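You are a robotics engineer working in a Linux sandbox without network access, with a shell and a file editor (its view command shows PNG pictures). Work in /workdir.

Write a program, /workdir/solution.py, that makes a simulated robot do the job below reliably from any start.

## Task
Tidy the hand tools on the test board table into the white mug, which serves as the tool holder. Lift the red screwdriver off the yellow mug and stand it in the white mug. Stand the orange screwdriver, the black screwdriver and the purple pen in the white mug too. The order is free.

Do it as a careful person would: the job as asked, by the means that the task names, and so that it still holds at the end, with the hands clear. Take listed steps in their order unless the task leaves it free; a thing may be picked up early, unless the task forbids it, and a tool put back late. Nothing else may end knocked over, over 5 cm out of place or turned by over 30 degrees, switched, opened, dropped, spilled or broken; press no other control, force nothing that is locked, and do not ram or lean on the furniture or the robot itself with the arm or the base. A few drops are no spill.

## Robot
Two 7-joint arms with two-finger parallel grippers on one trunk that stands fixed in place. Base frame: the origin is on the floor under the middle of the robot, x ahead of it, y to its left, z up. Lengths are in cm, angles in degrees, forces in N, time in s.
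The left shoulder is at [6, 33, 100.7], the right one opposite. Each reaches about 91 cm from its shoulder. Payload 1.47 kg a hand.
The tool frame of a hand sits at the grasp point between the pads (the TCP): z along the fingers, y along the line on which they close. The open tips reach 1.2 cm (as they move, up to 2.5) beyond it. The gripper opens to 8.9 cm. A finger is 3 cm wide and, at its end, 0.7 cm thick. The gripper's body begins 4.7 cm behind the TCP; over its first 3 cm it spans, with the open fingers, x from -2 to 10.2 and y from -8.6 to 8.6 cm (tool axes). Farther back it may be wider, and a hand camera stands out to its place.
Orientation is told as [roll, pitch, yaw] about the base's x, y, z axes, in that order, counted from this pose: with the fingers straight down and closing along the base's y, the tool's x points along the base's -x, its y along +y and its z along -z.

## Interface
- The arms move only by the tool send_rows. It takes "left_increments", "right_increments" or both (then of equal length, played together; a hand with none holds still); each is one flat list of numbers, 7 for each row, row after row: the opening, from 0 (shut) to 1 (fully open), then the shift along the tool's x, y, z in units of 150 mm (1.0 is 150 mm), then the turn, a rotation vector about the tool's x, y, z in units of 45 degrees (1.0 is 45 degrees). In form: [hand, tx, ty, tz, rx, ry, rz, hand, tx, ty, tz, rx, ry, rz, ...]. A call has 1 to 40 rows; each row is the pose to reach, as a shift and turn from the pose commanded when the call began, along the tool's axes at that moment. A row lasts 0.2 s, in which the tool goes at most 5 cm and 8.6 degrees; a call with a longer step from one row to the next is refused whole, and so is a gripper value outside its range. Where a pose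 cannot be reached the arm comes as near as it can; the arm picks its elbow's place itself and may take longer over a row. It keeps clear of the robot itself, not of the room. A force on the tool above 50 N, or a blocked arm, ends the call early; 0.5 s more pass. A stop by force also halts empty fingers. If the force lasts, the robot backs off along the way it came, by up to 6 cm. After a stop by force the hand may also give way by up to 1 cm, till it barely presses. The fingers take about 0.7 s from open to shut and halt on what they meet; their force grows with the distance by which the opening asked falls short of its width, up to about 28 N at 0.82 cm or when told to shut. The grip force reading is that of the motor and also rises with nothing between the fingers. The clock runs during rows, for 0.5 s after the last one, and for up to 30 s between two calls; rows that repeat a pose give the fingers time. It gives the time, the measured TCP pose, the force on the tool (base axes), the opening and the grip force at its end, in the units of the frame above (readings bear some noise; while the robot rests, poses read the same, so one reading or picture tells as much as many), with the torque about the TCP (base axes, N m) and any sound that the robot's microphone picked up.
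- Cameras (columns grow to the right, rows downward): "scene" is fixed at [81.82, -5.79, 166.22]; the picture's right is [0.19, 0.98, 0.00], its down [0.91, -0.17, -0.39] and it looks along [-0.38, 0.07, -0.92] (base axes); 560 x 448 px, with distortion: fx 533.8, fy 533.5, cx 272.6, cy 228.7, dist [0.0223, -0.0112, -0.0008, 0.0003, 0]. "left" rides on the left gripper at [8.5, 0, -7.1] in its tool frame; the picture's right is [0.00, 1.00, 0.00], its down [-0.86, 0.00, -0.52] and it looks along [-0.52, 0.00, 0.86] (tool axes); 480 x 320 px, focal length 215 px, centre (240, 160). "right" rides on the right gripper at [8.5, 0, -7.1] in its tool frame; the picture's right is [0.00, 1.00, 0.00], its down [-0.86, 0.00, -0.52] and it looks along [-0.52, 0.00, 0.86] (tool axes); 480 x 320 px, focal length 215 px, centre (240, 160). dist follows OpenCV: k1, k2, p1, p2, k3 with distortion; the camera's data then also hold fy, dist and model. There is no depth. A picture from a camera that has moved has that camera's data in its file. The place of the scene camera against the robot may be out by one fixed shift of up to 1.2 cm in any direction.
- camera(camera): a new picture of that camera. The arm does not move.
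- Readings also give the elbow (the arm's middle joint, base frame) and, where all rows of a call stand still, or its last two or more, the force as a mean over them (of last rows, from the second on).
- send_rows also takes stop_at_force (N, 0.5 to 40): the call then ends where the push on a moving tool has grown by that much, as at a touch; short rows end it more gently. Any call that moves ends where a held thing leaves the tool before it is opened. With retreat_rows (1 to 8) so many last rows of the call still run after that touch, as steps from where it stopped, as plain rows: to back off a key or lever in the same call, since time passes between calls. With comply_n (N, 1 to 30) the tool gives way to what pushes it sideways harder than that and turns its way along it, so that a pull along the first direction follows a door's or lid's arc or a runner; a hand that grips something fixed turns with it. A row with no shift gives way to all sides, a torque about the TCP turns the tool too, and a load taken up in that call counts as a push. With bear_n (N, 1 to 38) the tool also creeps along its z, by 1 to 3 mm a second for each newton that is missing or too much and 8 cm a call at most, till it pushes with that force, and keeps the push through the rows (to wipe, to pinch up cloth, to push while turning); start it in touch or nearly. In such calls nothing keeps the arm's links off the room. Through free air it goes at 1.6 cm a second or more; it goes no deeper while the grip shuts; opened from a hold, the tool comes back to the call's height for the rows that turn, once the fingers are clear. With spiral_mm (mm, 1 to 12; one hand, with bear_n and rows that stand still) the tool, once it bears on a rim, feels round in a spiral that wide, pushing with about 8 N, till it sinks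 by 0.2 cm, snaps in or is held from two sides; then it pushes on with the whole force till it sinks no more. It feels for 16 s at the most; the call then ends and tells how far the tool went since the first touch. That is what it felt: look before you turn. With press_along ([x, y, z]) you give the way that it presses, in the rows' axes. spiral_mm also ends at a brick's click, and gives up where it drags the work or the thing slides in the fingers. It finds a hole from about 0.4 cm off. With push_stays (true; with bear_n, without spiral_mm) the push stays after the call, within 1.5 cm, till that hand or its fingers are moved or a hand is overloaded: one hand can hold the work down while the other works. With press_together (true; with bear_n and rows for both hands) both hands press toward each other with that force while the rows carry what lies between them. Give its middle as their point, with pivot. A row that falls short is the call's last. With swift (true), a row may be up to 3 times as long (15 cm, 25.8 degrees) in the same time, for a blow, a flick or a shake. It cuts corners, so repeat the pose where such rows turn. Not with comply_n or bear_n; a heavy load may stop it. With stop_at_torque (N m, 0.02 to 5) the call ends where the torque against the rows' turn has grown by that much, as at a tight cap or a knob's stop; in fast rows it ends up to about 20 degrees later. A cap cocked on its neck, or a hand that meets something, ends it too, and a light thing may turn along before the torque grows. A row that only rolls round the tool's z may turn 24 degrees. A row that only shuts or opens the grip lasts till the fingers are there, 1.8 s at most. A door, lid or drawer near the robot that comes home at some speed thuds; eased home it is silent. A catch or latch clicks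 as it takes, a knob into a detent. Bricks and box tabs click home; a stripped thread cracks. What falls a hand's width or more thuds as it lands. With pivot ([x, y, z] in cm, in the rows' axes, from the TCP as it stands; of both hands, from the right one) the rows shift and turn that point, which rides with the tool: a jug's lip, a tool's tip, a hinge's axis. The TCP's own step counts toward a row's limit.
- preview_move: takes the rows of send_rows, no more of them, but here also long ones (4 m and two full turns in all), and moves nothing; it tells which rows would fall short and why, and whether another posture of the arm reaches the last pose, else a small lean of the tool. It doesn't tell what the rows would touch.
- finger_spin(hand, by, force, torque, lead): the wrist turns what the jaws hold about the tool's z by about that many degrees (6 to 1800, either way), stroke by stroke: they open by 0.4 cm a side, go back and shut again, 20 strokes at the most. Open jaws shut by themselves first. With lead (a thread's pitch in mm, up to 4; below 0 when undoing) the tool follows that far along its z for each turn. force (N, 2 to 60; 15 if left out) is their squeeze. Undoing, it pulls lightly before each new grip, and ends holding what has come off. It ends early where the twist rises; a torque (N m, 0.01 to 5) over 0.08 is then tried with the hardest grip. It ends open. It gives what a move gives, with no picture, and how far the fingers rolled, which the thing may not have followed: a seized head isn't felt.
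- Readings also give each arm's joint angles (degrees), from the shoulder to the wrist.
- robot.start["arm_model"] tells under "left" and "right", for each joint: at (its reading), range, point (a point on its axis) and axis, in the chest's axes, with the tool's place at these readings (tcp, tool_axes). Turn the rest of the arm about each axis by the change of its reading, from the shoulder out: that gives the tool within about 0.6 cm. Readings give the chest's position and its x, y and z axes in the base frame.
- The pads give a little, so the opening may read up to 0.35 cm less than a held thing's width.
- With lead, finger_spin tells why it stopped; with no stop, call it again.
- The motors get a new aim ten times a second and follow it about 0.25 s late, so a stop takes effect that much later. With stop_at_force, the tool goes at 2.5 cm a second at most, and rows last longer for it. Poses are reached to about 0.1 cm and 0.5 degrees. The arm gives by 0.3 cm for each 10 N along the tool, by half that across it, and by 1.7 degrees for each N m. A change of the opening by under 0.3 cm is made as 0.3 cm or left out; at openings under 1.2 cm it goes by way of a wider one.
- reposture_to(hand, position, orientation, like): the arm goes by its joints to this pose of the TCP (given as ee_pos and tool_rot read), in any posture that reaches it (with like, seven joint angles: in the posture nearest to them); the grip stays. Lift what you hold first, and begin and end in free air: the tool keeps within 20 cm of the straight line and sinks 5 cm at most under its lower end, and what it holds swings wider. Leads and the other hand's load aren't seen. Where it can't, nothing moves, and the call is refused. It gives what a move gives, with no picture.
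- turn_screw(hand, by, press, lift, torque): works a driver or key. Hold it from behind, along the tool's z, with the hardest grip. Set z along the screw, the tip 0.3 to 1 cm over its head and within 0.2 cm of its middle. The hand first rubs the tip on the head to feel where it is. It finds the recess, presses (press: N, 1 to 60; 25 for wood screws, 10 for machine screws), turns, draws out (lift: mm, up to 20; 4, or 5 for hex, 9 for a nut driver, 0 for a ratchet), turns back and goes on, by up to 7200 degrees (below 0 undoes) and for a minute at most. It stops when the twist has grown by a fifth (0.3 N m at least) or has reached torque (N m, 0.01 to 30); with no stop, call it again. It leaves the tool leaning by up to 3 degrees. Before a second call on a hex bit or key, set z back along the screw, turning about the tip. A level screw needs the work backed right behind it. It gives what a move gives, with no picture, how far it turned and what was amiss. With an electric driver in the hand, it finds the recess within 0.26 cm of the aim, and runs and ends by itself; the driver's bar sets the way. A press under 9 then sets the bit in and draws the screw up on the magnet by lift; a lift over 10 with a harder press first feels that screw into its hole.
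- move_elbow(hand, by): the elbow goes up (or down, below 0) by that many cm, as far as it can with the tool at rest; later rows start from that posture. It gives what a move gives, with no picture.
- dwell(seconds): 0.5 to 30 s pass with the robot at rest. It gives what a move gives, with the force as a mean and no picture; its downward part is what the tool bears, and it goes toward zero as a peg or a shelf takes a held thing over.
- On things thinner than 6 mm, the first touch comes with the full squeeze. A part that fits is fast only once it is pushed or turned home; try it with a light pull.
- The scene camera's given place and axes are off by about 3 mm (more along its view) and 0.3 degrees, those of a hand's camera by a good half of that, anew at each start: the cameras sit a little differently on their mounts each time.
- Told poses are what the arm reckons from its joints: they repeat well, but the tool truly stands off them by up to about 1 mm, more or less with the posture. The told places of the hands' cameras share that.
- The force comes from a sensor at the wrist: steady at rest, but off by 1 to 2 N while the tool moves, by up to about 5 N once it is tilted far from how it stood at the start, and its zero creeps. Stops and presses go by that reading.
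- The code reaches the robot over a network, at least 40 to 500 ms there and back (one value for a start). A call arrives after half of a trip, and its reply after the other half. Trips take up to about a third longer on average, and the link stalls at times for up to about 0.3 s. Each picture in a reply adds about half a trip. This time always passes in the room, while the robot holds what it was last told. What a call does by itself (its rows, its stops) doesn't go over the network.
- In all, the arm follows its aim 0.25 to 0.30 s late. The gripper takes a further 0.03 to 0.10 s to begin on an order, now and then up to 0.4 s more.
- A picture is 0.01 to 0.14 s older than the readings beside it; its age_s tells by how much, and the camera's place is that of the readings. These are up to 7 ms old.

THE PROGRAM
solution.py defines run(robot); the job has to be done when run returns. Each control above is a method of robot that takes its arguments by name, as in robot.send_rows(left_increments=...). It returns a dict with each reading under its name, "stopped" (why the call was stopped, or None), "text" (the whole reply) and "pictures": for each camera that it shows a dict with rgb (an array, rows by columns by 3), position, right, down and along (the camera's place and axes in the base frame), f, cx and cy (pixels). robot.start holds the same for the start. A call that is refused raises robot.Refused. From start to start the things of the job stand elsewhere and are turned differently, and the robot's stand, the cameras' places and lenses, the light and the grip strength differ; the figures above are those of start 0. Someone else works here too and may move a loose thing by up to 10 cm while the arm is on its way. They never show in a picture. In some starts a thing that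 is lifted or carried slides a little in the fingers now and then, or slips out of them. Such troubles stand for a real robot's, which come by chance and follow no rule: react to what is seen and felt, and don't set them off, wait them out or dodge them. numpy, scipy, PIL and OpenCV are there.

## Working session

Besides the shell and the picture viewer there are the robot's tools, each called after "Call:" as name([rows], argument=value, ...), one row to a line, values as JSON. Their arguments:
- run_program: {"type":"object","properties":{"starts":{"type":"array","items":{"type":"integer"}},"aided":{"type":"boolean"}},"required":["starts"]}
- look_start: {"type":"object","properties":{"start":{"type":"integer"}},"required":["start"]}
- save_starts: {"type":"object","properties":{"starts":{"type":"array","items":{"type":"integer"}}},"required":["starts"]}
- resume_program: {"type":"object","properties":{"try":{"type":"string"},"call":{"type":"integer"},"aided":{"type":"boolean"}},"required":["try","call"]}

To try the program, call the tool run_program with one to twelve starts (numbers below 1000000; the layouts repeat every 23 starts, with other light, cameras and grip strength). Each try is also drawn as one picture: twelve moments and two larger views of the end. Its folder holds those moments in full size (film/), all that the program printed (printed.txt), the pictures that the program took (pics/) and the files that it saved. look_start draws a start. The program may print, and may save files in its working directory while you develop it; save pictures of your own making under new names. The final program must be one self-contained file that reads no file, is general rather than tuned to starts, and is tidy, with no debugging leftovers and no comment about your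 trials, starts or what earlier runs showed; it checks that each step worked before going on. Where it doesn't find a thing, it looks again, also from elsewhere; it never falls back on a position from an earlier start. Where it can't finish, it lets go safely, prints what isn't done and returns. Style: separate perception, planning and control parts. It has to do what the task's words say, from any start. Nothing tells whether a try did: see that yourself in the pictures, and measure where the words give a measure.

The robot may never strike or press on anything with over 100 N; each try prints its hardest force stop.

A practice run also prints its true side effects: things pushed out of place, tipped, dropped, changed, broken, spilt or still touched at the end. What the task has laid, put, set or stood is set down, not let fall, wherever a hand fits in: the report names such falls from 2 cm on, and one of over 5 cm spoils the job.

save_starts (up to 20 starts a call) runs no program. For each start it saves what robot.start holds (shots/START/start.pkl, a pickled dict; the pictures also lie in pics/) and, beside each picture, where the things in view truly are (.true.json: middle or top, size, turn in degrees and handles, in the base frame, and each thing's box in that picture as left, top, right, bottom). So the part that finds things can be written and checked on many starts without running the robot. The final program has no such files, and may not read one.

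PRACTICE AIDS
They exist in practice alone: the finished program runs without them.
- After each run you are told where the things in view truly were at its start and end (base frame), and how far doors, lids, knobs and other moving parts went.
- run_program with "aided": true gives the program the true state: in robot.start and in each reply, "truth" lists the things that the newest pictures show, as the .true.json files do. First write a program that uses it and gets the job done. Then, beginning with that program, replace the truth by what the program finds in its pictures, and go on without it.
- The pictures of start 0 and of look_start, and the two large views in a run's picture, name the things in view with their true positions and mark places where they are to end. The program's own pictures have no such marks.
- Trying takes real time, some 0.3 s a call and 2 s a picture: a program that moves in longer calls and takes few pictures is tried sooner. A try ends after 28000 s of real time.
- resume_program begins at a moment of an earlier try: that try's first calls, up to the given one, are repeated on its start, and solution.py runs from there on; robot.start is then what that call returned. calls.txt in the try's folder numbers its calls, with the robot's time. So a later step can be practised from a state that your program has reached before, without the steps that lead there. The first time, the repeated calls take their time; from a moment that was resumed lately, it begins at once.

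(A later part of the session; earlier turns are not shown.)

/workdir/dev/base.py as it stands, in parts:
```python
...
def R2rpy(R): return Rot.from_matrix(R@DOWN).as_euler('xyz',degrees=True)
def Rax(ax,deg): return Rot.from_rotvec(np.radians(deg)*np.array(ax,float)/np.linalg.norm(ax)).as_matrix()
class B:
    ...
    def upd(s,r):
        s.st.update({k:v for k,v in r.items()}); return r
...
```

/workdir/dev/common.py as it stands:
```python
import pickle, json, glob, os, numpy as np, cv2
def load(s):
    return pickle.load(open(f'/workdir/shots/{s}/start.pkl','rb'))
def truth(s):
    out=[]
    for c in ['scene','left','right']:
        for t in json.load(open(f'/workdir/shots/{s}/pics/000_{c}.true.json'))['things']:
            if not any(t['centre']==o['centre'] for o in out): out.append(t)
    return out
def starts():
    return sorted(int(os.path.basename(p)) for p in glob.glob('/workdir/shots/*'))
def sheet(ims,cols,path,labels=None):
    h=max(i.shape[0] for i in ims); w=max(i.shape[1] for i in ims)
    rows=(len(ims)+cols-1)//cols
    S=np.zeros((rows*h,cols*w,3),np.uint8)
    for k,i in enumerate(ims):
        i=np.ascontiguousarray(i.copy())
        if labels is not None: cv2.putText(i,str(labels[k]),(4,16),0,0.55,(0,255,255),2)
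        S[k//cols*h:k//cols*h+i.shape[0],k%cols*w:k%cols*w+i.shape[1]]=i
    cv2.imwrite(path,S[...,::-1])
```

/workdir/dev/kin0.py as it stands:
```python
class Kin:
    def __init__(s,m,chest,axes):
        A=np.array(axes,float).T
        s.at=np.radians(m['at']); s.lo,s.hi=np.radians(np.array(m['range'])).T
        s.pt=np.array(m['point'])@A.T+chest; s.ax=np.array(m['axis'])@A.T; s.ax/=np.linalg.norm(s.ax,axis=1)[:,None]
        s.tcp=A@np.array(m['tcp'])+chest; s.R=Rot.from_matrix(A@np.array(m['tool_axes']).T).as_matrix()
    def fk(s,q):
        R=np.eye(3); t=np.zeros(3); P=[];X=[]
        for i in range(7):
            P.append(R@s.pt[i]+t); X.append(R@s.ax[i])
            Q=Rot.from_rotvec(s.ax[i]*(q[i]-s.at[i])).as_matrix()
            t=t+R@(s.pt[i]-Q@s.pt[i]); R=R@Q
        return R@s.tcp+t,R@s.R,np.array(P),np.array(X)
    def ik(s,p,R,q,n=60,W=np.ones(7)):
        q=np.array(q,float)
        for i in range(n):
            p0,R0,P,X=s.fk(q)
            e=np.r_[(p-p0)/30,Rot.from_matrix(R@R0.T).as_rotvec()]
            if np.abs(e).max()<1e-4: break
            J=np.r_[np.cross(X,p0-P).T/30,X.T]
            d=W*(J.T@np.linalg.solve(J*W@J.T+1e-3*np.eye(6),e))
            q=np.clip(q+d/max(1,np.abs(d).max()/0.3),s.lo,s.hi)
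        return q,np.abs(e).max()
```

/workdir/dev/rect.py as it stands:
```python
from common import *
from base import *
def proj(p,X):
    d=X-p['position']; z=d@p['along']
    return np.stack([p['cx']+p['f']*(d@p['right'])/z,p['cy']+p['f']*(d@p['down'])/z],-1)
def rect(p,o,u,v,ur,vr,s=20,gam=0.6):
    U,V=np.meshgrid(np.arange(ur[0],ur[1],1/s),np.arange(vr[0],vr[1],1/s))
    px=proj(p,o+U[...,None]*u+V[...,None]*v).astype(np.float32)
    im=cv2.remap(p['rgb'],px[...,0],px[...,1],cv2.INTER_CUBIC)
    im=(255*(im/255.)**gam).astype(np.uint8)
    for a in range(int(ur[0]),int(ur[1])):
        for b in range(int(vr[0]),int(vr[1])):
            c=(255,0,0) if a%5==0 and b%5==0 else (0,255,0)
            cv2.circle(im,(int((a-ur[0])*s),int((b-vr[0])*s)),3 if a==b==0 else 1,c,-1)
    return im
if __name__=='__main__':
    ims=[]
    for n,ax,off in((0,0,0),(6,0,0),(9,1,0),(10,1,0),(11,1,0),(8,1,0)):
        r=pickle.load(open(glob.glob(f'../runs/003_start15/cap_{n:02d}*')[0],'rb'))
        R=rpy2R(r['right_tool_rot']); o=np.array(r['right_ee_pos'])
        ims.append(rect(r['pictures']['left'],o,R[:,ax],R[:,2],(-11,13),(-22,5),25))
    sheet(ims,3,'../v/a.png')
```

```bash
cd /workdir; sed -e 's/stopped in row/STOP/; s/(right hand): the force on the tool changed.*//' runs/004_start15/printed.txt | cut -c1-200 | head -42; cd dev; python3 - <<'E'
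from base import *
exec(open('kin0.py').read())
m,c,log=pickle.load(open('../runs/004_start15/iklog.pkl','rb'))
K=Kin(m['right'],np.array(c),np.eye(3))
np.set_printoptions(precision=2,suppress=True,linewidth=150)
p,R,P,X=K.fk(np.zeros(7)); print(p,R,P,X)
for (pose0,q0),(p,R),q1,pose1 in log:
    q=np.radians(q0)
    w=Rot.from_matrix(R@pose0[1].T).as_rotvec()
    for t in np.linspace(0,1,20):
        q,e=K.ik(pose0[0]*(1-t)+t*p,Rot.from_rotvec(w*t).as_matrix()@pose0[1],q)
    print(np.degrees(q)-q1, K.fk(np.radians(q1))[0]-pose1[0])
E
```

```text
left t 2.6 [24.97, 40.04, 114.93] [-0.1, 0.0, 0.0] F [0.2, -0.2, 0.2] w 8.88 0.1 q [42.5, -60.8, -23.5, 123.1, -22.3, 113.8, -159.0] None []
REP 3.9 [ 29.9 -12.6 -10.5 124.5  -2.5  67.9  20.5] 0.0 -> [30.1, -12.5, -10.8, 124.4, -2.5, 68.0, 20.6] [44.99, -20.0, 100.03] None []
right t 9.7 [48.84, -26.42, 96.52] [-0.1, 31.2, 132.3] F [0.6, 0.2, 0.1] w 8.88 0.0 q [16.0, -14.2, 4.2, 138.1, -37.4, 49.8, 91.0] None []
right t 13.4 [56.59, -17.08, 104.76] [-0.2, 39.9, -154.1] F [0.5, 0.3, 0.6] w 8.88 0.0 q [48.5, -15.7, -31.3, 135.1, -3.1, 19.0, -8.2] None []
right t 16.2 [53.86, -33.9, 106.24] [-0.4, 24.7, 134.8] F [0.4, 0.0, 0.1] w 8.88 0.1 q [19.5, -12.9, -11.5, 120.6, -25.8, 58.8, 63.9] None []
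right t 18.7 [35.91, -9.75, 102.43] [0.3, 1.7, 171.9] F [-0.1, 0.1, -0.1] w 8.88 0.1 q [40.1, -20.1, -1.2, 127.8, -2.0, 71.3, 47.7] None []
right t 20.9 [31.85, -30.6, 103.9] [-0.2, 16.3, -139.6] F [0.3, 0.1, 0.4] w 8.88 0.1 q [38.9, -65.8, -26.6, 150.6, -19.9, 76.7, -14.6] None []
right t 23.1 [41.75, -5.97, 107.79] [0.0, 18.6, -134.1] F [0.3, 0.0, 0.6] w 8.88 0.1 q [58.0, -21.7, -18.9, 125.0, -5.6, 57.2, -4.5] None []
right t 25.1 [50.31, -23.24, 97.71] [0.0, 9.6, -128.6] F [0.0, -0.3, 0.0] w 8.88 0.0 q [53.5, -11.5, -41.5, 126.7, -1.9, 54.5, -38.3] None []
right t 26.7 [39.65, -20.29, 106.62] [0.3, -3.4, -99.4] F [0.0, 0.0, -0.3] w 8.88 0.0 q [59.0, -25.7, -28.8, 121.5, -14.8, 83.7, -45.7] None []
right t 29.8 [46.97, -24.93, 103.1] [-0.2, -0.9, 177.3] F [0.1, 0.0, 0.0] w 8.88 0.0 q [44.0, -13.1, -29.8, 118.1, -6.2, 74.1, 19.2] None []
right t 31.8 [56.0, -27.64, 103.48] [0.0, 32.5, 141.7] F [0.6, 0.3, 0.0] w 8.88 0.0 q [34.3, -9.7, -17.9, 123.8, -38.0, 51.5, 74.9] None []
right t 33.7 [53.0, -27.32, 106.5] [0.1, -4.8, 138.2] F [0.4, 0.0, 0.0] w 8.88 0.1 q [31.6, 1.8, -27.0, 98.3, 4.3, 83.5, 45.8] None []
right t 35.7 [35.15, -21.34, 105.58] [0.1, -26.0, 162.4] F [0.1, -0.2, -0.1] w 8.88 0.2 q [39.8, -15.2, -24.6, 116.1, 8.3, 99.3, 34.6] None []
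right t 37.9 [42.36, -28.52, 97.01] [-0.3, -7.9, -148.8] F [0.0, 0.0, -0.1] w 8.88 0.1 q [40.6, -16.0, -29.3, 129.5, -10.4, 72.6, -14.5] None []
right t 39.5 [49.74, -28.38, 107.37] [0.1, -21.5, -179.2] F [0.1, -0.2, -0.2] w 8.88 0.2 q [33.7, 13.8, -33.9, 82.9, 7.3, 107.1, -0.9] None []
REP 1.7 [ 27.5  -2.  -13.4 122.1  -0.5  59.9  14.5] 0.0 -> [42.1, -2.3, -27.7, 122.1, -1.2, 60.0, 15.0] [49.95, -22.01, 95.0] None []
REP 2.2 [-28.   -2.7  41.5 122.1   2.   59.9  12.5] 0.0001 -> [-25.8, -2.6, 39.3, 122.1, 1.9, 59.9, 12.5] [50.02, -22.03, 95.01] None []
REP 1.8 [ 27.5  -2.  -13.4 122.1  -0.5  59.9  14.5] 0.0 -> [13.9, -2.0, 0.1, 122.1, 0.1, 59.9, 14.0] [50.03, -22.01, 94.99] None []
REP 0.9 [ 13.6   1.6  -0.2 117.9   0.   60.5  13.5] 0.0 -> [13.5, 1.7, -0.1, 117.9, 0.1, 60.4, 13.4] [52.03, -22.04, 94.94] None []
REP 2.8 [-72.  -28.6  75.9 153.  -54.2 -22.1  73.7] 0.0 -> [-70.0, -27.1, 75.2, 154.0, -49.6, -20.6, 68.9] [51.93, -21.98, 90.01] None []
REP 1.4 [-76.8 -44.5 102.8 151.7 -30.3 -25.6  77.8] 0.0 -> [-76.8, -43.6, 103.5, 152.0, -28.0, -24.9, 75.6] [49.98, -12.99, 82.01] None []
right t 51.7 [53.02, -10.99, 77.43] [0.1, 45.0, -179.7] F [0.5, 0.3, 0.6] w 4.04 0.0 q [-88.1, -52.7, 115.2, 143.0, -24.5, -28.2, 78.7] None []
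right t 54.5 [52.99, -11.02, 75.76] [0.0, 45.0, -179.7] F [0.6, 0.5, 1.1] w 4.04 0.0 q [-89.4, -56.1, 117.4, 142.2, -22.6, -30.2, 79.6] STOP 11 
  dwell [52.99, -11.02, 75.76] [0.7, 0.5, 1.0] [-0.05, 0.15, -0.03] pred 75.82842712474618
right t 56.3 [52.99, -10.99, 77.97] [0.0, 45.0, 179.8] F [0.7, 0.3, 0.3] w 4.04 0.0 q [-87.5, -51.4, 114.7, 143.3, -24.5, -26.9, 78.2] None []
right t 57.8 [52.99, -10.97, 77.57] [0.0, 45.0, 179.8] F [0.7, 0.4, 0.6] w 2.64 0.0 q [-87.8, -52.2, 115.2, 143.1, -24.0, -27.5, 78.5] None []
right t 60.5 [53.0, -10.99, 75.83] [0.0, 45.0, 179.8] F [0.9, 0.4, 0.8] w 2.64 0.1 q [-89.3, -55.6, 117.5, 142.2, -22.0, -29.4, 79.4] STOP 11 
  dwell [53.0, -10.99, 75.83] [0.9, 0.4, 0.6] [-0.04, 0.14, -0.02] pred 75.82842712474618
right t 62.3 [52.97, -11.03, 77.94] [0.0, 45.0, -179.7] F [0.9, 0.2, 0.5] w 2.64 0.0 q [-87.8, -51.3, 114.9, 143.5, -24.3, -27.6, 77.5] None []
right t 63.8 [53.02, -11.02, 77.56] [0.0, 45.0, -179.7] F [0.7, 0.2, 0.7] w 1.72 0.2 q [-88.2, -52.1, 115.4, 143.2, -23.8, -28.1, 77.7] None []
right t 66.5 [53.0, -10.98, 75.87] [0.0, 45.0, 179.8] F [0.6, 0.4, 1.2] w 1.72 0.6 q [-89.4, -55.5, 117.7, 142.2, -21.7, -29.3, 78.9] STOP 11 
  dwell [53.02, -10.99, 75.87] [0.6, 0.4, 0.8] [-0.04, 0.14, -0.01] pred 75.82842712474618
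right t 68.3 [52.97, -11.03, 77.9] [0.0, 45.0, 179.8] F [0.7, 0.2, 0.4] w 1.72 0.1 q [-87.7, -51.2, 115.1, 143.4, -23.6, -27.0, 77.3] None []
right t 69.7 [52.99, -11.04, 77.63] [0.1, 45.0, -179.7] F [0.6, 0.5, 0.5] w 0.48 0.0 q [-88.3, -51.8, 115.5, 143.3, -23.6, -27.9, 77.2] None []
right t 72.6 [53.02, -10.94, 75.82] [0.1, 44.9, -179.6] F [0.8, 0.4, 1.0] w 0.48 0.0 q [-89.7, -55.3, 118.0, 142.1, -21.6, -29.7, 78.2] STOP 11 
  dwell [53.02, -10.94, 75.82] [0.7, 0.5, 0.7] [-0.06, 0.13, -0.03] pred 75.82842712474618
right t 74.6 [52.99, -11.0, 77.99] [-0.4, 45.3, 179.5] F [0.7, 0.3, 0.6] w 0.48 0.1 q [-87.7, -51.3, 115.2, 143.6, -22.8, -27.5, 77.0] None []
right t 76.2 [53.02, -11.06, 77.52] [0.0, 29.9, -179.9] F [0.3, 0.2, 0.5] w 2.68 0.1 q [-115.5, -27.3, 138.1, 136.3, -40.0, -5.2, 70.7] None []
right t 78.8 [52.96, -11.02, 75.93] [0.0, 29.9, -179.8] F [0.2, 0.1, 0.7] w 2.68 0.1 q [-115.1, -31.0, 137.7, 135.9, -38.9, -8.2, 71.5] STOP 10 
  dwell [52.96, -11.02, 75.93] [0.4, 0.2, 0.7] [-0.02, 0.05, -0.01] pred 75.91506350946109
right t 80.7 [52.93, -10.99, 78.0] [-0.1, 29.9, 179.7] F [0.4, 0.2, 0.1] w 2.68 0.1 q [-114.8, -26.4, 137.7, 136.6, -39.3, -4.5, 70.3] None []
[ -4.12 -33.01 188.91] [[-1. -0. -0.]
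 [ 0. -1. -0.]
 [-0. -0.  1.]] [[  5.99 -33.   100.69]
 [  5.99 -33.   100.69]
 [  5.99 -33.   129.99]
 [ 11.25 -33.   129.99]
 [  3.5  -33.   164.23]
 [  3.5  -33.   164.23]
 [ -4.11 -33.01 173.93]] [[ 0.  0.  1.]
 [-0.  1.  0.]
 [ 0.  0.  1.]
 [-0.  1.  0.]
 [ 0. -0.  1.]
 [ 0.  1.  0.]
 [-0. -0.  1.]]
[ 0.89  0.04 -0.9  -0.04  0.03  0.14 -0.09] [ 0.02 -0.02  0.01]
[ 0.94 -0.23 -0.89  0.27 -1.34 -0.43  1.02] [0.   0.02 0.02]
[-0.98  0.25  0.94 -0.34  0.14  0.51  0.07] [0.02 0.05 0.02]
[-0.42 -0.23  0.16  0.14  0.31 -0.07 -0.42] [ 0.01 -0.01  0.01]
[ 0.09  0.12  0.38 -0.21  0.16  0.27 -0.01] [ 0.01 -0.02  0.01]
[ 1.67 -0.49 -1.55  0.3  -0.91 -0.19  0.55] [-0.05  0.04  0.  ]
[-0.12  0.1   0.32  0.01 -0.07  0.06  0.62] [ 0.03  0.01 -0.04]
[-1.13  0.28  0.57 -0.14  0.63  0.01 -1.  ] [ 0.   -0.    0.01]
[ 0.15 -0.09 -0.12  0.02 -0.39 -0.03  0.26] [-0.01  0.07 -0.  ]
[ 1.11 -0.17 -1.04  0.08 -0.23  0.2   0.17] [0.   0.05 0.01]
[ 0.62  0.11 -0.61 -0.08  0.09 -0.08 -0.03] [-0.03 -0.04  0.02]
[-2.88  0.46  2.32 -0.06  0.57  0.14 -0.74] [ 0.03 -0.02  0.02]
[ 1.5  -0.72 -1.01  0.3  -0.8  -0.21  0.75] [-0.02 -0.04 -0.02]
[ 0.49  1.01 -1.11 -0.84  0.51  0.75 -0.84] [-0.01  0.02  0.02]
```

```bash
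cd /workdir; cat dev/base.py dev/kin0.py > solution.py; cat >> solution.py <<'E'
def grip(az,a): return Rax([0,0,1],az)@Rax([0,1,0],-a)@np.diag([1.,-1,-1])
def run(robot):
    b=B(robot)
    K={h:Kin(robot.start['arm_model'][h],np.array(robot.start['chest position']),robot.start['chest axes']) for h in('left','right')}
    def rep(h,p,R,like):
        q,e=K[h].ik(np.array(p,float),R,np.radians(like))
        try: b.upd(robot.reposture_to(hand=h,position=list(map(float,p)),orientation=R2rpy(R).tolist(),like=np.degrees(q).tolist()))
        except robot.Refused as x: print('REFUSED',x)
        print(h,e,b.st[h+'_joint angles'])
    def look(h,cam,tgt,like):
        a=np.array(tgt,float)-cam; a/=np.linalg.norm(a)
        r=np.cross(a,[0,0,1]); r/=np.linalg.norm(r); d=np.cross(a,r)
        R=np.c_[r,d,a]@np.array([[0,1,0],[-.8565,0,-.5161],[-.5161,0,.8565]])
        rep(h,np.array(cam)-R@[8.5,0,-7.1],R,like)
    out=[]
    def snap(c):
        p=b.r.camera(camera=c)['pictures'][c]; out.append((c,p,{h:b.st[h+'_joint angles'] for h in K}))
    for h,o,sg in(('right','left',1),('left','right',-1)):
        rep(o,[25,45*sg,115],grip(90*sg,0),[0,-30,0,120,0,90,0])
        rep(h,[48,-30*sg,105],grip(0,0),[0,0,0,100,0,80,0])
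        snap('scene')
        look(o,[38,18*sg,128],[35,-30*sg,122],[0,-40,0,130,0,30,0]); snap(o)
        rep(h,[48,-30*sg,105],grip(0,0),[-60,30,70,100,-30,80,0]); snap(o)
        rep(h,[42,-25*sg,120],grip(0,60),[0,-30,0,130,80,20,-80]); snap(o)
        rep(h,[48,-30*sg,105],grip(0,0),[0,0,0,100,0,80,0])
    pickle.dump((robot.start['arm_model'],robot.start['chest position'],out),open('arm.pkl','wb'))
E
```

```text
(no output)
```

Call:
run_program(starts=[38])

```text
start 38: the program ran to its end; ended at 30 s after 20 calls; force stops 0; side effects: none; picture: runs/005_start38/film.png
truly, at the start (base frame, cm): terminal screwdriver middle [57.3, 6.1, 82.7], turned 0.0 degrees; mug middle [81.0, 5.7, 78.5], turned -100.0 degrees; terminal screwdriver middle [69.2, -0.7, 73.9], turned 83.0 degrees; terminal screwdriver middle [44.5, -8.9, 73.9], turned 86.0 degrees; pen middle [57.5, -19.2, 73.4], turned 168.0 degrees; mug middle [57.2, 8.0, 77.6], turned 90.0 degrees; door entry panel middle [66.7, 21.2, 86.6], turned -88.0 degrees
truly, at the end (base frame, cm): terminal screwdriver middle [57.3, 6.1, 82.7], turned 0.0 degrees; mug middle [81.0, 5.7, 78.5], turned -100.0 degrees; terminal screwdriver middle [69.2, -0.7, 73.9], turned 83.0 degrees; terminal screwdriver middle [44.5, -8.9, 73.9], turned 86.0 degrees; pen middle [57.5, -19.2, 73.4], turned 168.0 degrees; door entry panel middle [66.7, 21.2, 86.6], turned -88.0 degrees; mug middle [57.2, 8.0, 77.6], turned 90.0 degrees; antistatic bag middle [78.5, 26.6, 73.8]
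left 2.742141617204652e-05 [-29.8, -45.2, -1.4, 123.3, -0.8, 101.9, 58.9]
right 6.243682976302262e-07 [2.2, -11.2, 1.7, 115.2, 0.3, 76.0, 4.0]
REFUSED it found no way there; nothing moved
left 5.075574164155923e-07 [-29.8, -45.2, -1.4, 123.3, -0.8, 101.9, 58.8]
right 8.154070224924113e-05 [-103.2, 27.3, 120.7, 114.5, -23.6, 80.8, 24.6]
right 8.799442440476923e-07 [-5.5, -62.4, 17.2, 152.0, 10.7, 29.3, 5.3]
right 6.243682976302262e-07 [1.5, -11.4, 2.2, 115.4, 0.5, 75.9, 3.7]
right 2.7255138203940987e-05 [-29.5, -45.2, -1.5, 123.4, -0.9, 101.9, 59.1]
left 6.26445909820477e-07 [1.8, -11.4, 2.1, 115.4, 0.4, 75.9, 3.7]
REFUSED it found no way there; nothing moved
right 5.036858875415167e-07 [-29.5, -45.2, -1.5, 123.4, -0.9, 101.8, 59.1]
left 8.139950145148714e-05 [-102.9, 27.0, 120.4, 114.2, -23.4, 81.1, 24.3]
left 8.925822982064346e-07 [-5.4, -62.3, 17.1, 152.0, 10.8, 29.5, 5.2]
left 6.26445909820477e-07 [1.4, -11.4, 2.5, 115.4, 0.3, 75.9, 3.5]
```

```bash
cd /workdir/dev; cat > ov.py <<'E'
from rect import *
exec(open('kin0.py').read())
m,c,out=pickle.load(open(glob.glob('../runs/005*/arm.pkl')[0],'rb'))
K={h:Kin(m[h],np.array(c),np.eye(3)) for h in m}
ims=[]
for cam,p,qs in out:
    if cam=='scene': continue
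    im=cv2.resize(p['rgb'],None,fx=1.35,fy=1.35)
    for h in qs:
        if h==cam: continue
        t,R,P,X=K[h].fk(np.radians(qs[h]))
        S=[(P[1],6),(P[2],6),(P[3],6),(P[4],6),(t-24.7*R[:,2],5),(t,1),(P[4]+X[5]*8,1),(P[3]+X[3]*8,1)]
        for i,(x,r) in enumerate(S):
            u=proj(p,x)*1.35; z=(x-p['position'])@p['along']
            if z>1: cv2.circle(im,tuple(u.astype(int)),int(r*p['f']/z*1.35),(255,0,0) if i<6 else (0,255,0),1)
    ims.append(im)
sheet(ims,3,'../v/a.png')
E
python3 ov.py; cat ../runs/005*/printed.txt
```

```text
left 2.742141617204652e-05 [-29.8, -45.2, -1.4, 123.3, -0.8, 101.9, 58.9]
right 6.243682976302262e-07 [2.2, -11.2, 1.7, 115.2, 0.3, 76.0, 4.0]
REFUSED it found no way there; nothing moved
left 5.075574164155923e-07 [-29.8, -45.2, -1.4, 123.3, -0.8, 101.9, 58.8]
right 8.154070224924113e-05 [-103.2, 27.3, 120.7, 114.5, -23.6, 80.8, 24.6]
right 8.799442440476923e-07 [-5.5, -62.4, 17.2, 152.0, 10.7, 29.3, 5.3]
right 6.243682976302262e-07 [1.5, -11.4, 2.2, 115.4, 0.5, 75.9, 3.7]
right 2.7255138203940987e-05 [-29.5, -45.2, -1.5, 123.4, -0.9, 101.9, 59.1]
left 6.26445909820477e-07 [1.8, -11.4, 2.1, 115.4, 0.4, 75.9, 3.7]
REFUSED it found no way there; nothing moved
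right 5.036858875415167e-07 [-29.5, -45.2, -1.5, 123.4, -0.9, 101.8, 59.1]
left 8.139950145148714e-05 [-102.9, 27.0, 120.4, 114.2, -23.4, 81.1, 24.3]
left 8.925822982064346e-07 [-5.4, -62.3, 17.1, 152.0, 10.8, 29.5, 5.2]
left 6.26445909820477e-07 [1.4, -11.4, 2.5, 115.4, 0.3, 75.9, 3.5]
```

View /workdir/v/a.png

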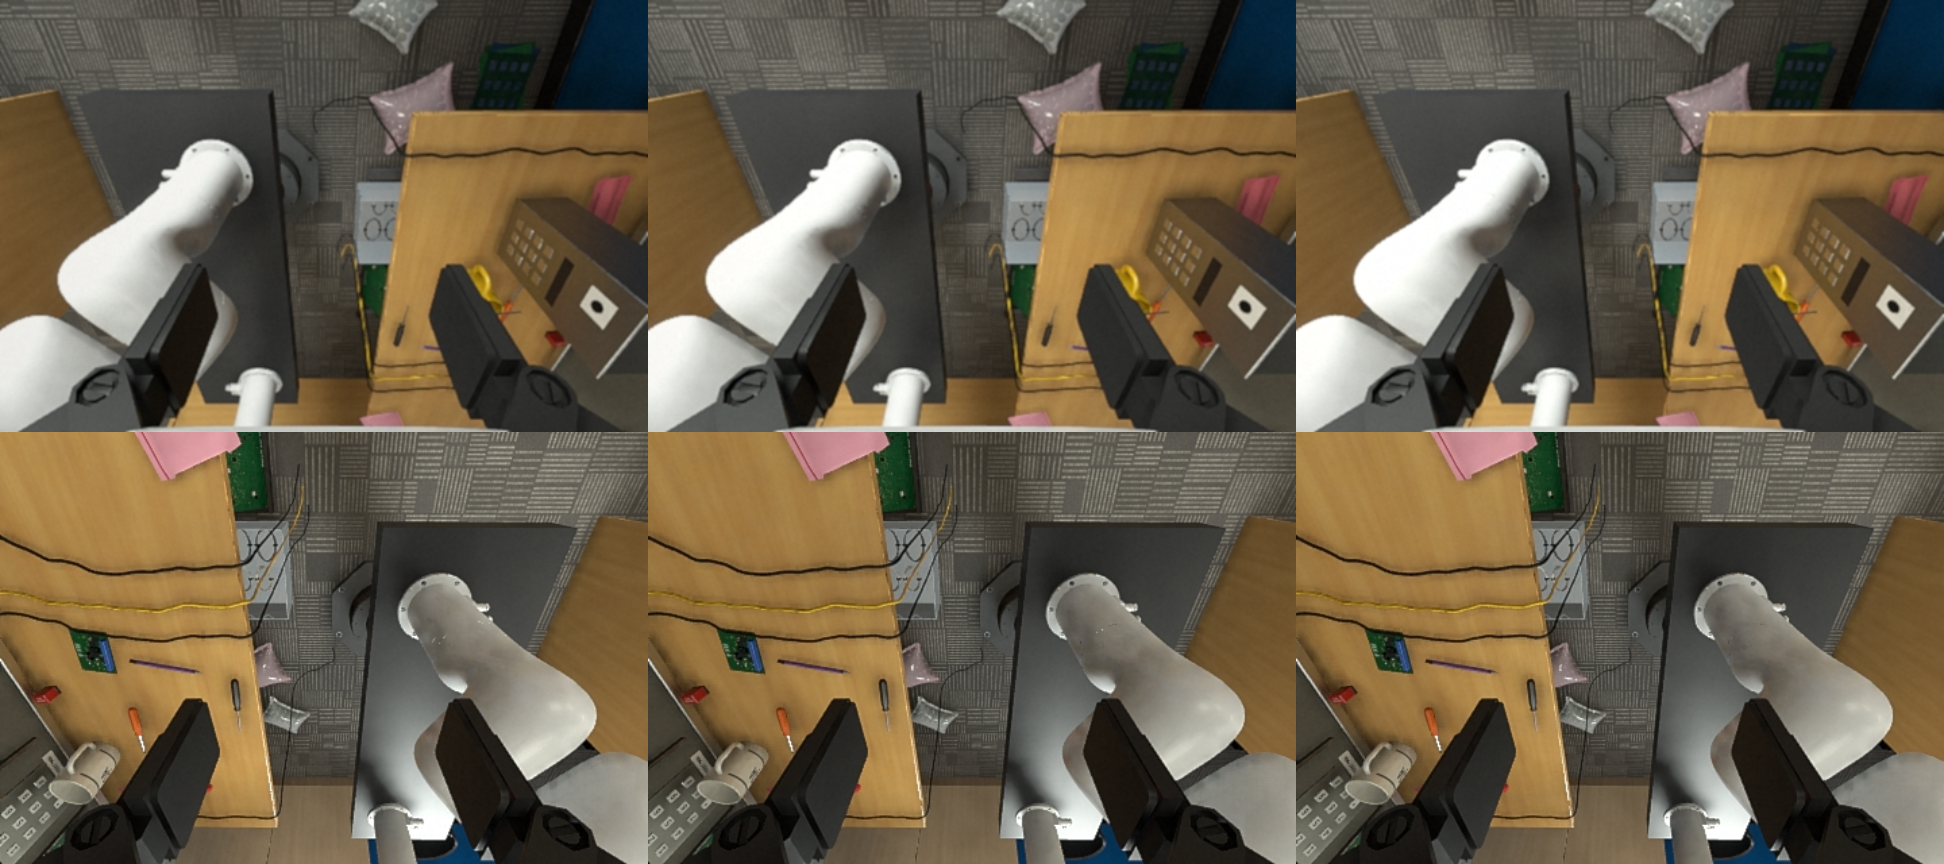

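```bash
cd /workdir; python3 - <<'E'
s=open('solution.py').read()
s=s.replace("""        try: b.upd(robot.reposture_to(hand=h,position=list(map(float,p)),orientation=R2rpy(R).tolist(),like=np.degrees(q).tolist()))
        except robot.Refused as x: print('REFUSED',x)
""","""        q0=np.radians(b.st[h+'_joint angles']); n=int(np.ceil(np.abs(q-q0).max()/0.7))
        for i in range(1,n+1):
            qq=q0+(q-q0)*i/n; p,R,_,_=K[h].fk(qq)
            try: b.upd(robot.reposture_to(hand=h,position=list(map(float,p)),orientation=R2rpy(R).tolist(),like=np.degrees(qq).tolist())); print('  ',b.st['time'],(np.degrees(qq)-b.st[h+'_joint angles']).round(1))
            except robot.Refused as x: print('REFUSED',x,p)
""")
s=s.replace("[38,18*sg,128]","[30,14*sg,132]").replace("[35,-30*sg,122]","[35,-30*sg,127]").replace("[42,-25*sg,120],grip(0,60),[0,-30,0,130,80,20,-80]","[55,-25*sg,115],grip(0,0),[-80*sg*sg,70,90,90,-70,80,0]")
open('solution.py','w').write(s)
E
```

```text
(no output)
```

Call:
run_program(starts=[38])

```text
start 38: the program ran to its end; ended at 64 s after 50 calls; force stops 0; side effects: none; picture: runs/006_start38/film.png
truly, at the start (base frame, cm): terminal screwdriver middle [57.3, 6.1, 82.7], turned 0.0 degrees; mug middle [81.0, 5.7, 78.5], turned -100.0 degrees; terminal screwdriver middle [69.2, -0.7, 73.9], turned 83.0 degrees; terminal screwdriver middle [44.5, -8.9, 73.9], turned 86.0 degrees; pen middle [57.5, -19.2, 73.4], turned 168.0 degrees; mug middle [57.2, 8.0, 77.6], turned 90.0 degrees; door entry panel middle [66.7, 21.2, 86.6], turned -88.0 degrees
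truly, at the end (base frame, cm): terminal screwdriver middle [57.3, 6.1, 82.7], turned 0.0 degrees; mug middle [81.0, 5.7, 78.5], turned -100.0 degrees; terminal screwdriver middle [69.2, -0.7, 73.9], turned 83.0 degrees; terminal screwdriver middle [44.5, -8.9, 73.9], turned 86.0 degrees; pen middle [57.5, -19.2, 73.4], turned 168.0 degrees; door entry panel middle [66.7, 21.2, 86.6], turned -88.0 degrees; mug middle [57.2, 8.0, 77.6], turned 90.0 degrees
truly, parts that move: test board flat four call button slides from 0 (shut) to 2 (open) mm: -0 at the start, -0 to -0 on the way, -0 at the end; test board flat five call button slides from 0 (shut) to 2 (open) mm: -0 at the start, -0 to -0 on the way, -0 at the end; system test board one key slides from 0 (shut) to 2 (open) mm: -0 at the start, -0 to -0 on the way, -0 at the end; system test board two key slides from 0 (shut) to 2 (open) mm: -0 at the start, -0 to -0 on the way, -0 at the end; system test board four key slides from 0 (shut) to 2 (open) mm: -0 at the start, -0 to -0 on the way, -0 at the end; system test board five key slides from 0 (shut) to 2 (open) mm: -0 at the start, -0 to -0 on the way, -0 at the end; system test board seven key slides from 0 (shut) to 2 (open) mm: -0 at the start, -0 to -0 on the way, -0 at the end; system test board three key slides from 0 (shut) to 2 (open) mm: -0 at the start, -0 to -0 on the way, -0 at the end
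, -1.0, 101.9, 59.4]
   10.3 [ 2.  -0.8 -1.3  0.1 -1.   0.2  0.7]
   11.9 [ 0.5  0.  -0.3 -0.1 -0.4  0.1 -0. ]
   13.4 [ 1.  -0.1 -0.8  0.  -0.2  0.   0. ]
   14.9 [-0.3 -0.2  0.2  0.2 -0.  -0.1  0. ]
right 6.243682976302262e-07 [2.2, -11.1, 1.7, 115.1, 0.4, 76.1, 3.7]
   16.6 [ 1.4 -0.3 -0.7 -0.  -1.  -0.   1.2]
   18.4 [ 22.1  -9.1 -10.7   1.4 -32.1  -4.8  24. ]
   20.5 [ 57.9 -28.1 -29.1   7.9 -90.9 -44.6  59.8]
   22.1 [  64.2  -41.3  -34.1    8.7 -122.7  -78.2   72.4]
left 3.0901608122773163e-06 [52.6, -51.4, -21.9, 154.6, 117.0, 56.0, -130.6]
   23.6 [-2.2 -0.1  2.1 -0.1  0.3  0.1 -0.5]
   25.1 [-0.4 -0.   0.3  0.   0.1  0.  -0.3]
   26.4 [ 0.3  1.   0.1  0.  -0.7  0.2  0.7]
   27.8 [-2.7 -2.1  1.4  0.1  2.  -0.9 -1.7]
right 8.154070224924113e-05 [-103.3, 27.0, 120.7, 114.3, -23.3, 81.0, 24.2]
   29.3 [ 0.4  1.   0.5  0.1 -0.9  0.3  0.6]
   30.6 [ 0.9  2.9  2.5 -0.5 -3.   1.8  1.7]
right 3.920982587715116e-05 [-53.4, 35.8, 97.2, 76.7, -37.1, 105.0, 34.5]
   32.2 [-1.   0.4  1.2  0.1 -0.4  0.   0.3]
   33.6 [-1.   0.1  1.2  0.1 -0.3 -0.   0.2]
   35.0 [ 0.5 -0.  -0.4  0.  -0.3 -0.   0. ]
right 6.243682976302262e-07 [1.4, -11.3, 2.3, 115.3, 0.7, 76.0, 3.7]
   36.4 [-0.4  0.2  0.4 -0.2  0.1  0.  -0. ]
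   37.7 [-0.8  0.3  0.4 -0.3  0.3  0.2 -0.6]
right 2.7255138203940987e-05 [-28.5, -45.5, -1.9, 123.6, -1.4, 101.6, 60.0]
   39.2 [ 1.1 -0.2 -0.7 -0.1 -0.4 -0.6  0.2]
   40.7 [-0.5 -0.   0.5 -0.1 -0.2  0.1  0.1]
   42.1 [-0.7  0.2  0.7 -0.3  0.   0.3  0.2]
   43.6 [-2.2 -0.1  2.1  0.   0.2 -0.1 -0.1]
left 6.26445909820477e-07 [4.2, -11.2, -0.2, 115.3, 0.2, 76.1, 3.9]
   45.3 [ 1.5 -0.3 -0.6  0.  -1.2 -0.2  0.9]
   47.1 [ 22.4  -9.1 -10.9   1.2 -32.3  -4.7  24.5]
   49.2 [ 58.7 -28.3 -29.5   7.8 -91.7 -45.1  59.9]
   50.8 [  64.5  -41.2  -34.7    8.8 -123.1  -77.5   72. ]
right 3.0421568781793024e-06 [52.3, -51.5, -21.3, 154.5, 117.4, 55.3, -130.2]
   52.3 [-3.9 -0.1  3.9 -0.   0.2  0.  -0.4]
   53.8 [ 0.9 -0.5 -1.1  0.1  0.5 -0.2 -0.5]
   55.2 [ 0.6  1.  -0.  -0.2 -1.   0.5  1.1]
   56.5 [-2.6 -2.1  1.4  0.   2.  -0.7 -1.7]
left 8.139950145148714e-05 [-103.3, 27.1, 120.7, 114.4, -23.3, 80.9, 24.2]
   58.0 [ 0.4  0.8  0.3  0.1 -0.8  0.4  0.7]
   59.5 [ 1.   3.2  2.7 -0.6 -3.3  2.1  2. ]
left 3.9957878522045574e-05 [-53.5, 35.5, 97.0, 76.8, -36.8, 104.7, 34.2]
   61.1 [-0.9  0.6  1.3 -0.2 -0.4  0.2  0.3]
   62.5 [-1.   0.2  1.3 -0.1 -0.3  0.2  0.3]
   63.9 [ 0.8  0.3 -0.6 -0.2 -0.2  0.2  0.1]
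left 6.26445909820477e-07 [1.2, -11.6, 2.5, 115.5, 0.6, 75.8, 3.7]
```

```bash
cd /workdir/dev; sed -i 's/005\*/006*/' ov.py; python3 ov.py; head -30 ../runs/006*/printed.txt
```

```text
   1.5 [-1.3  0.3  1.2 -0.4  0.4  0.2 -0.5]
   2.9 [-1.7  0.   1.4 -0.   0.4 -0.  -0.6]
   4.4 [-1.1 -0.   0.8  0.1  0.3 -0.1 -0.5]
   5.9 [ 0.7  0.3 -0.5 -0.2 -0.2  0.2 -0. ]
   7.4 [ 0.1  0.   0.1 -0.  -0.  -0.1  0.1]
   8.8 [ 0.2  0.   0.  -0.1 -0.1 -0.   0.1]
left 2.742141617204652e-05 [-29.5, -45.2, -1.5, 123.4, -1.0, 101.9, 59.4]
   10.3 [ 2.  -0.8 -1.3  0.1 -1.   0.2  0.7]
   11.9 [ 0.5  0.  -0.3 -0.1 -0.4  0.1 -0. ]
   13.4 [ 1.  -0.1 -0.8  0.  -0.2  0.   0. ]
   14.9 [-0.3 -0.2  0.2  0.2 -0.  -0.1  0. ]
right 6.243682976302262e-07 [2.2, -11.1, 1.7, 115.1, 0.4, 76.1, 3.7]
   16.6 [ 1.4 -0.3 -0.7 -0.  -1.  -0.   1.2]
   18.4 [ 22.1  -9.1 -10.7   1.4 -32.1  -4.8  24. ]
   20.5 [ 57.9 -28.1 -29.1   7.9 -90.9 -44.6  59.8]
   22.1 [  64.2  -41.3  -34.1    8.7 -122.7  -78.2   72.4]
left 3.0901608122773163e-06 [52.6, -51.4, -21.9, 154.6, 117.0, 56.0, -130.6]
   23.6 [-2.2 -0.1  2.1 -0.1  0.3  0.1 -0.5]
   25.1 [-0.4 -0.   0.3  0.   0.1  0.  -0.3]
   26.4 [ 0.3  1.   0.1  0.  -0.7  0.2  0.7]
   27.8 [-2.7 -2.1  1.4  0.1  2.  -0.9 -1.7]
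right 8.154070224924113e-05 [-103.3, 27.0, 120.7, 114.3, -23.3, 81.0, 24.2]
   29.3 [ 0.4  1.   0.5  0.1 -0.9  0.3  0.6]
   30.6 [ 0.9  2.9  2.5 -0.5 -3.   1.8  1.7]
right 3.920982587715116e-05 [-53.4, 35.8, 97.2, 76.7, -37.1, 105.0, 34.5]
   32.2 [-1.   0.4  1.2  0.1 -0.4  0.   0.3]
   33.6 [-1.   0.1  1.2  0.1 -0.3 -0.   0.2]
   35.0 [ 0.5 -0.  -0.4  0.  -0.3 -0.   0. ]
right 6.243682976302262e-07 [1.4, -11.3, 2.3, 115.3, 0.7, 76.0, 3.7]
   36.4 [-0.4  0.2  0.4 -0.2  0.1  0.  -0. ]
```

View /workdir/v/a.png

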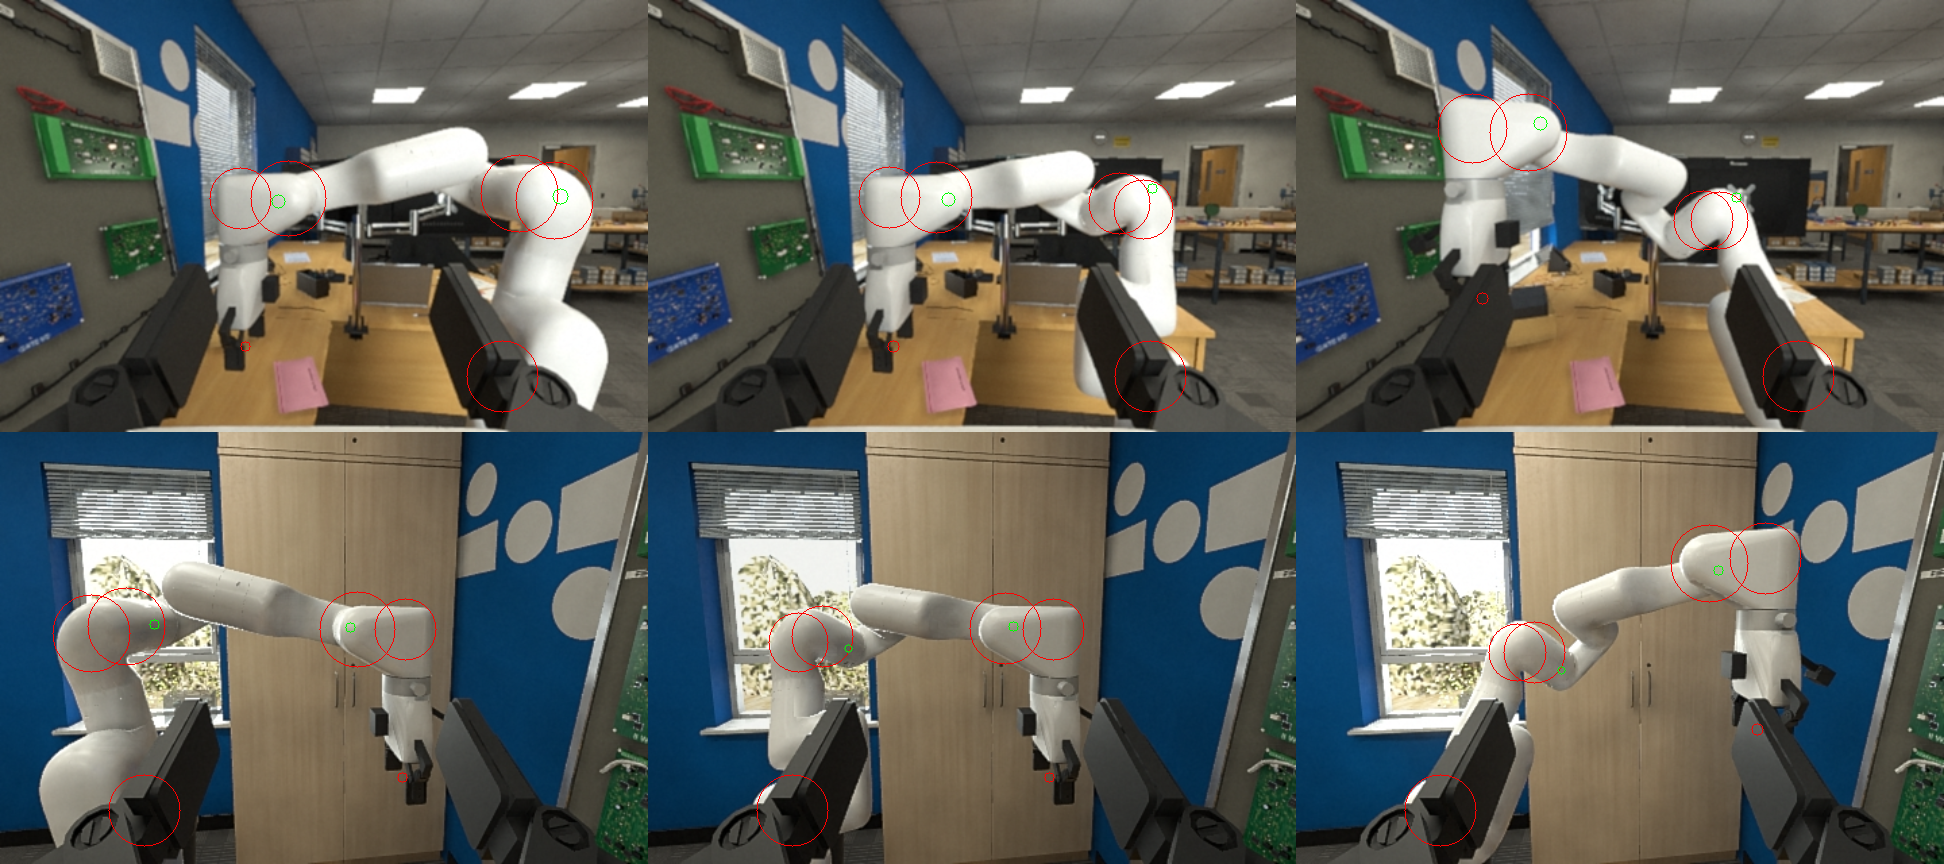

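```bash
cd /workdir/dev; cat > top.py <<'E'
from common import *
def proj(p,X):
    d=X-p['position']; z=np.maximum(d@p['along'],1e-3)
    x=(d@p['right'])/z; y=(d@p['down'])/z
    if 'dist' in p:
        k1,k2,p1,p2,k3=p['dist']; r2=np.minimum(x*x+y*y,1); k=1+k1*r2+k2*r2*r2
        x,y=x*k+2*p1*x*y+p2*(r2+2*x*x),y*k+p1*(r2+2*y*y)+2*p2*x*y
    return np.stack([p['cx']+p['f']*x,p['cy']+p.get('fy',p['f'])*y],-1)
def top(p,z,o,yaw,ur,vr,s,grid=10):
    U,V=np.meshgrid(np.arange(ur[0],ur[1],1/s),np.arange(vr[1],vr[0],-1/s))
    c,sn=np.cos(np.radians(yaw)),np.sin(np.radians(yaw))
    X=np.stack([o[0]+U*c-V*sn,o[1]+U*sn+V*c,0*U+z],-1)
    px=proj(p,X).astype(np.float32)
    im=cv2.remap(p['rgb'],px[...,0],px[...,1],cv2.INTER_CUBIC)
    if grid:
      for a in range(-200,200,grid):
        for b in range(-200,200,grid):
            cv2.circle(im,(int((a-ur[0])*s),int((vr[1]-b)*s)),3 if a==b==0 else 1,(0,255,0),-1)
    return im
if __name__=='__main__':
    ims=[]
    for s,c,z in((4,'scene',0),(13,'scene',73),(15,'scene',73),(12,'right',73)):
        t=[t for t in truth(s) if t['name']=='mug' and t['size'][2]<10][0]
        a=np.radians(t['yaw']); o=np.array(t['centre'][:2])-1.95*np.array([np.cos(a),np.sin(a)])
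        ims.append(top(load(s)['pictures'][c],z,o if z else (0,0),t['yaw']-90 if z else 0,(-20,60) if z else (-70,90),(-70,50) if z else (-100,140),6 if z else 3))
    sheet(ims,4,'../v/a.png')
E
python3 top.py
```

```text
(no output)
```

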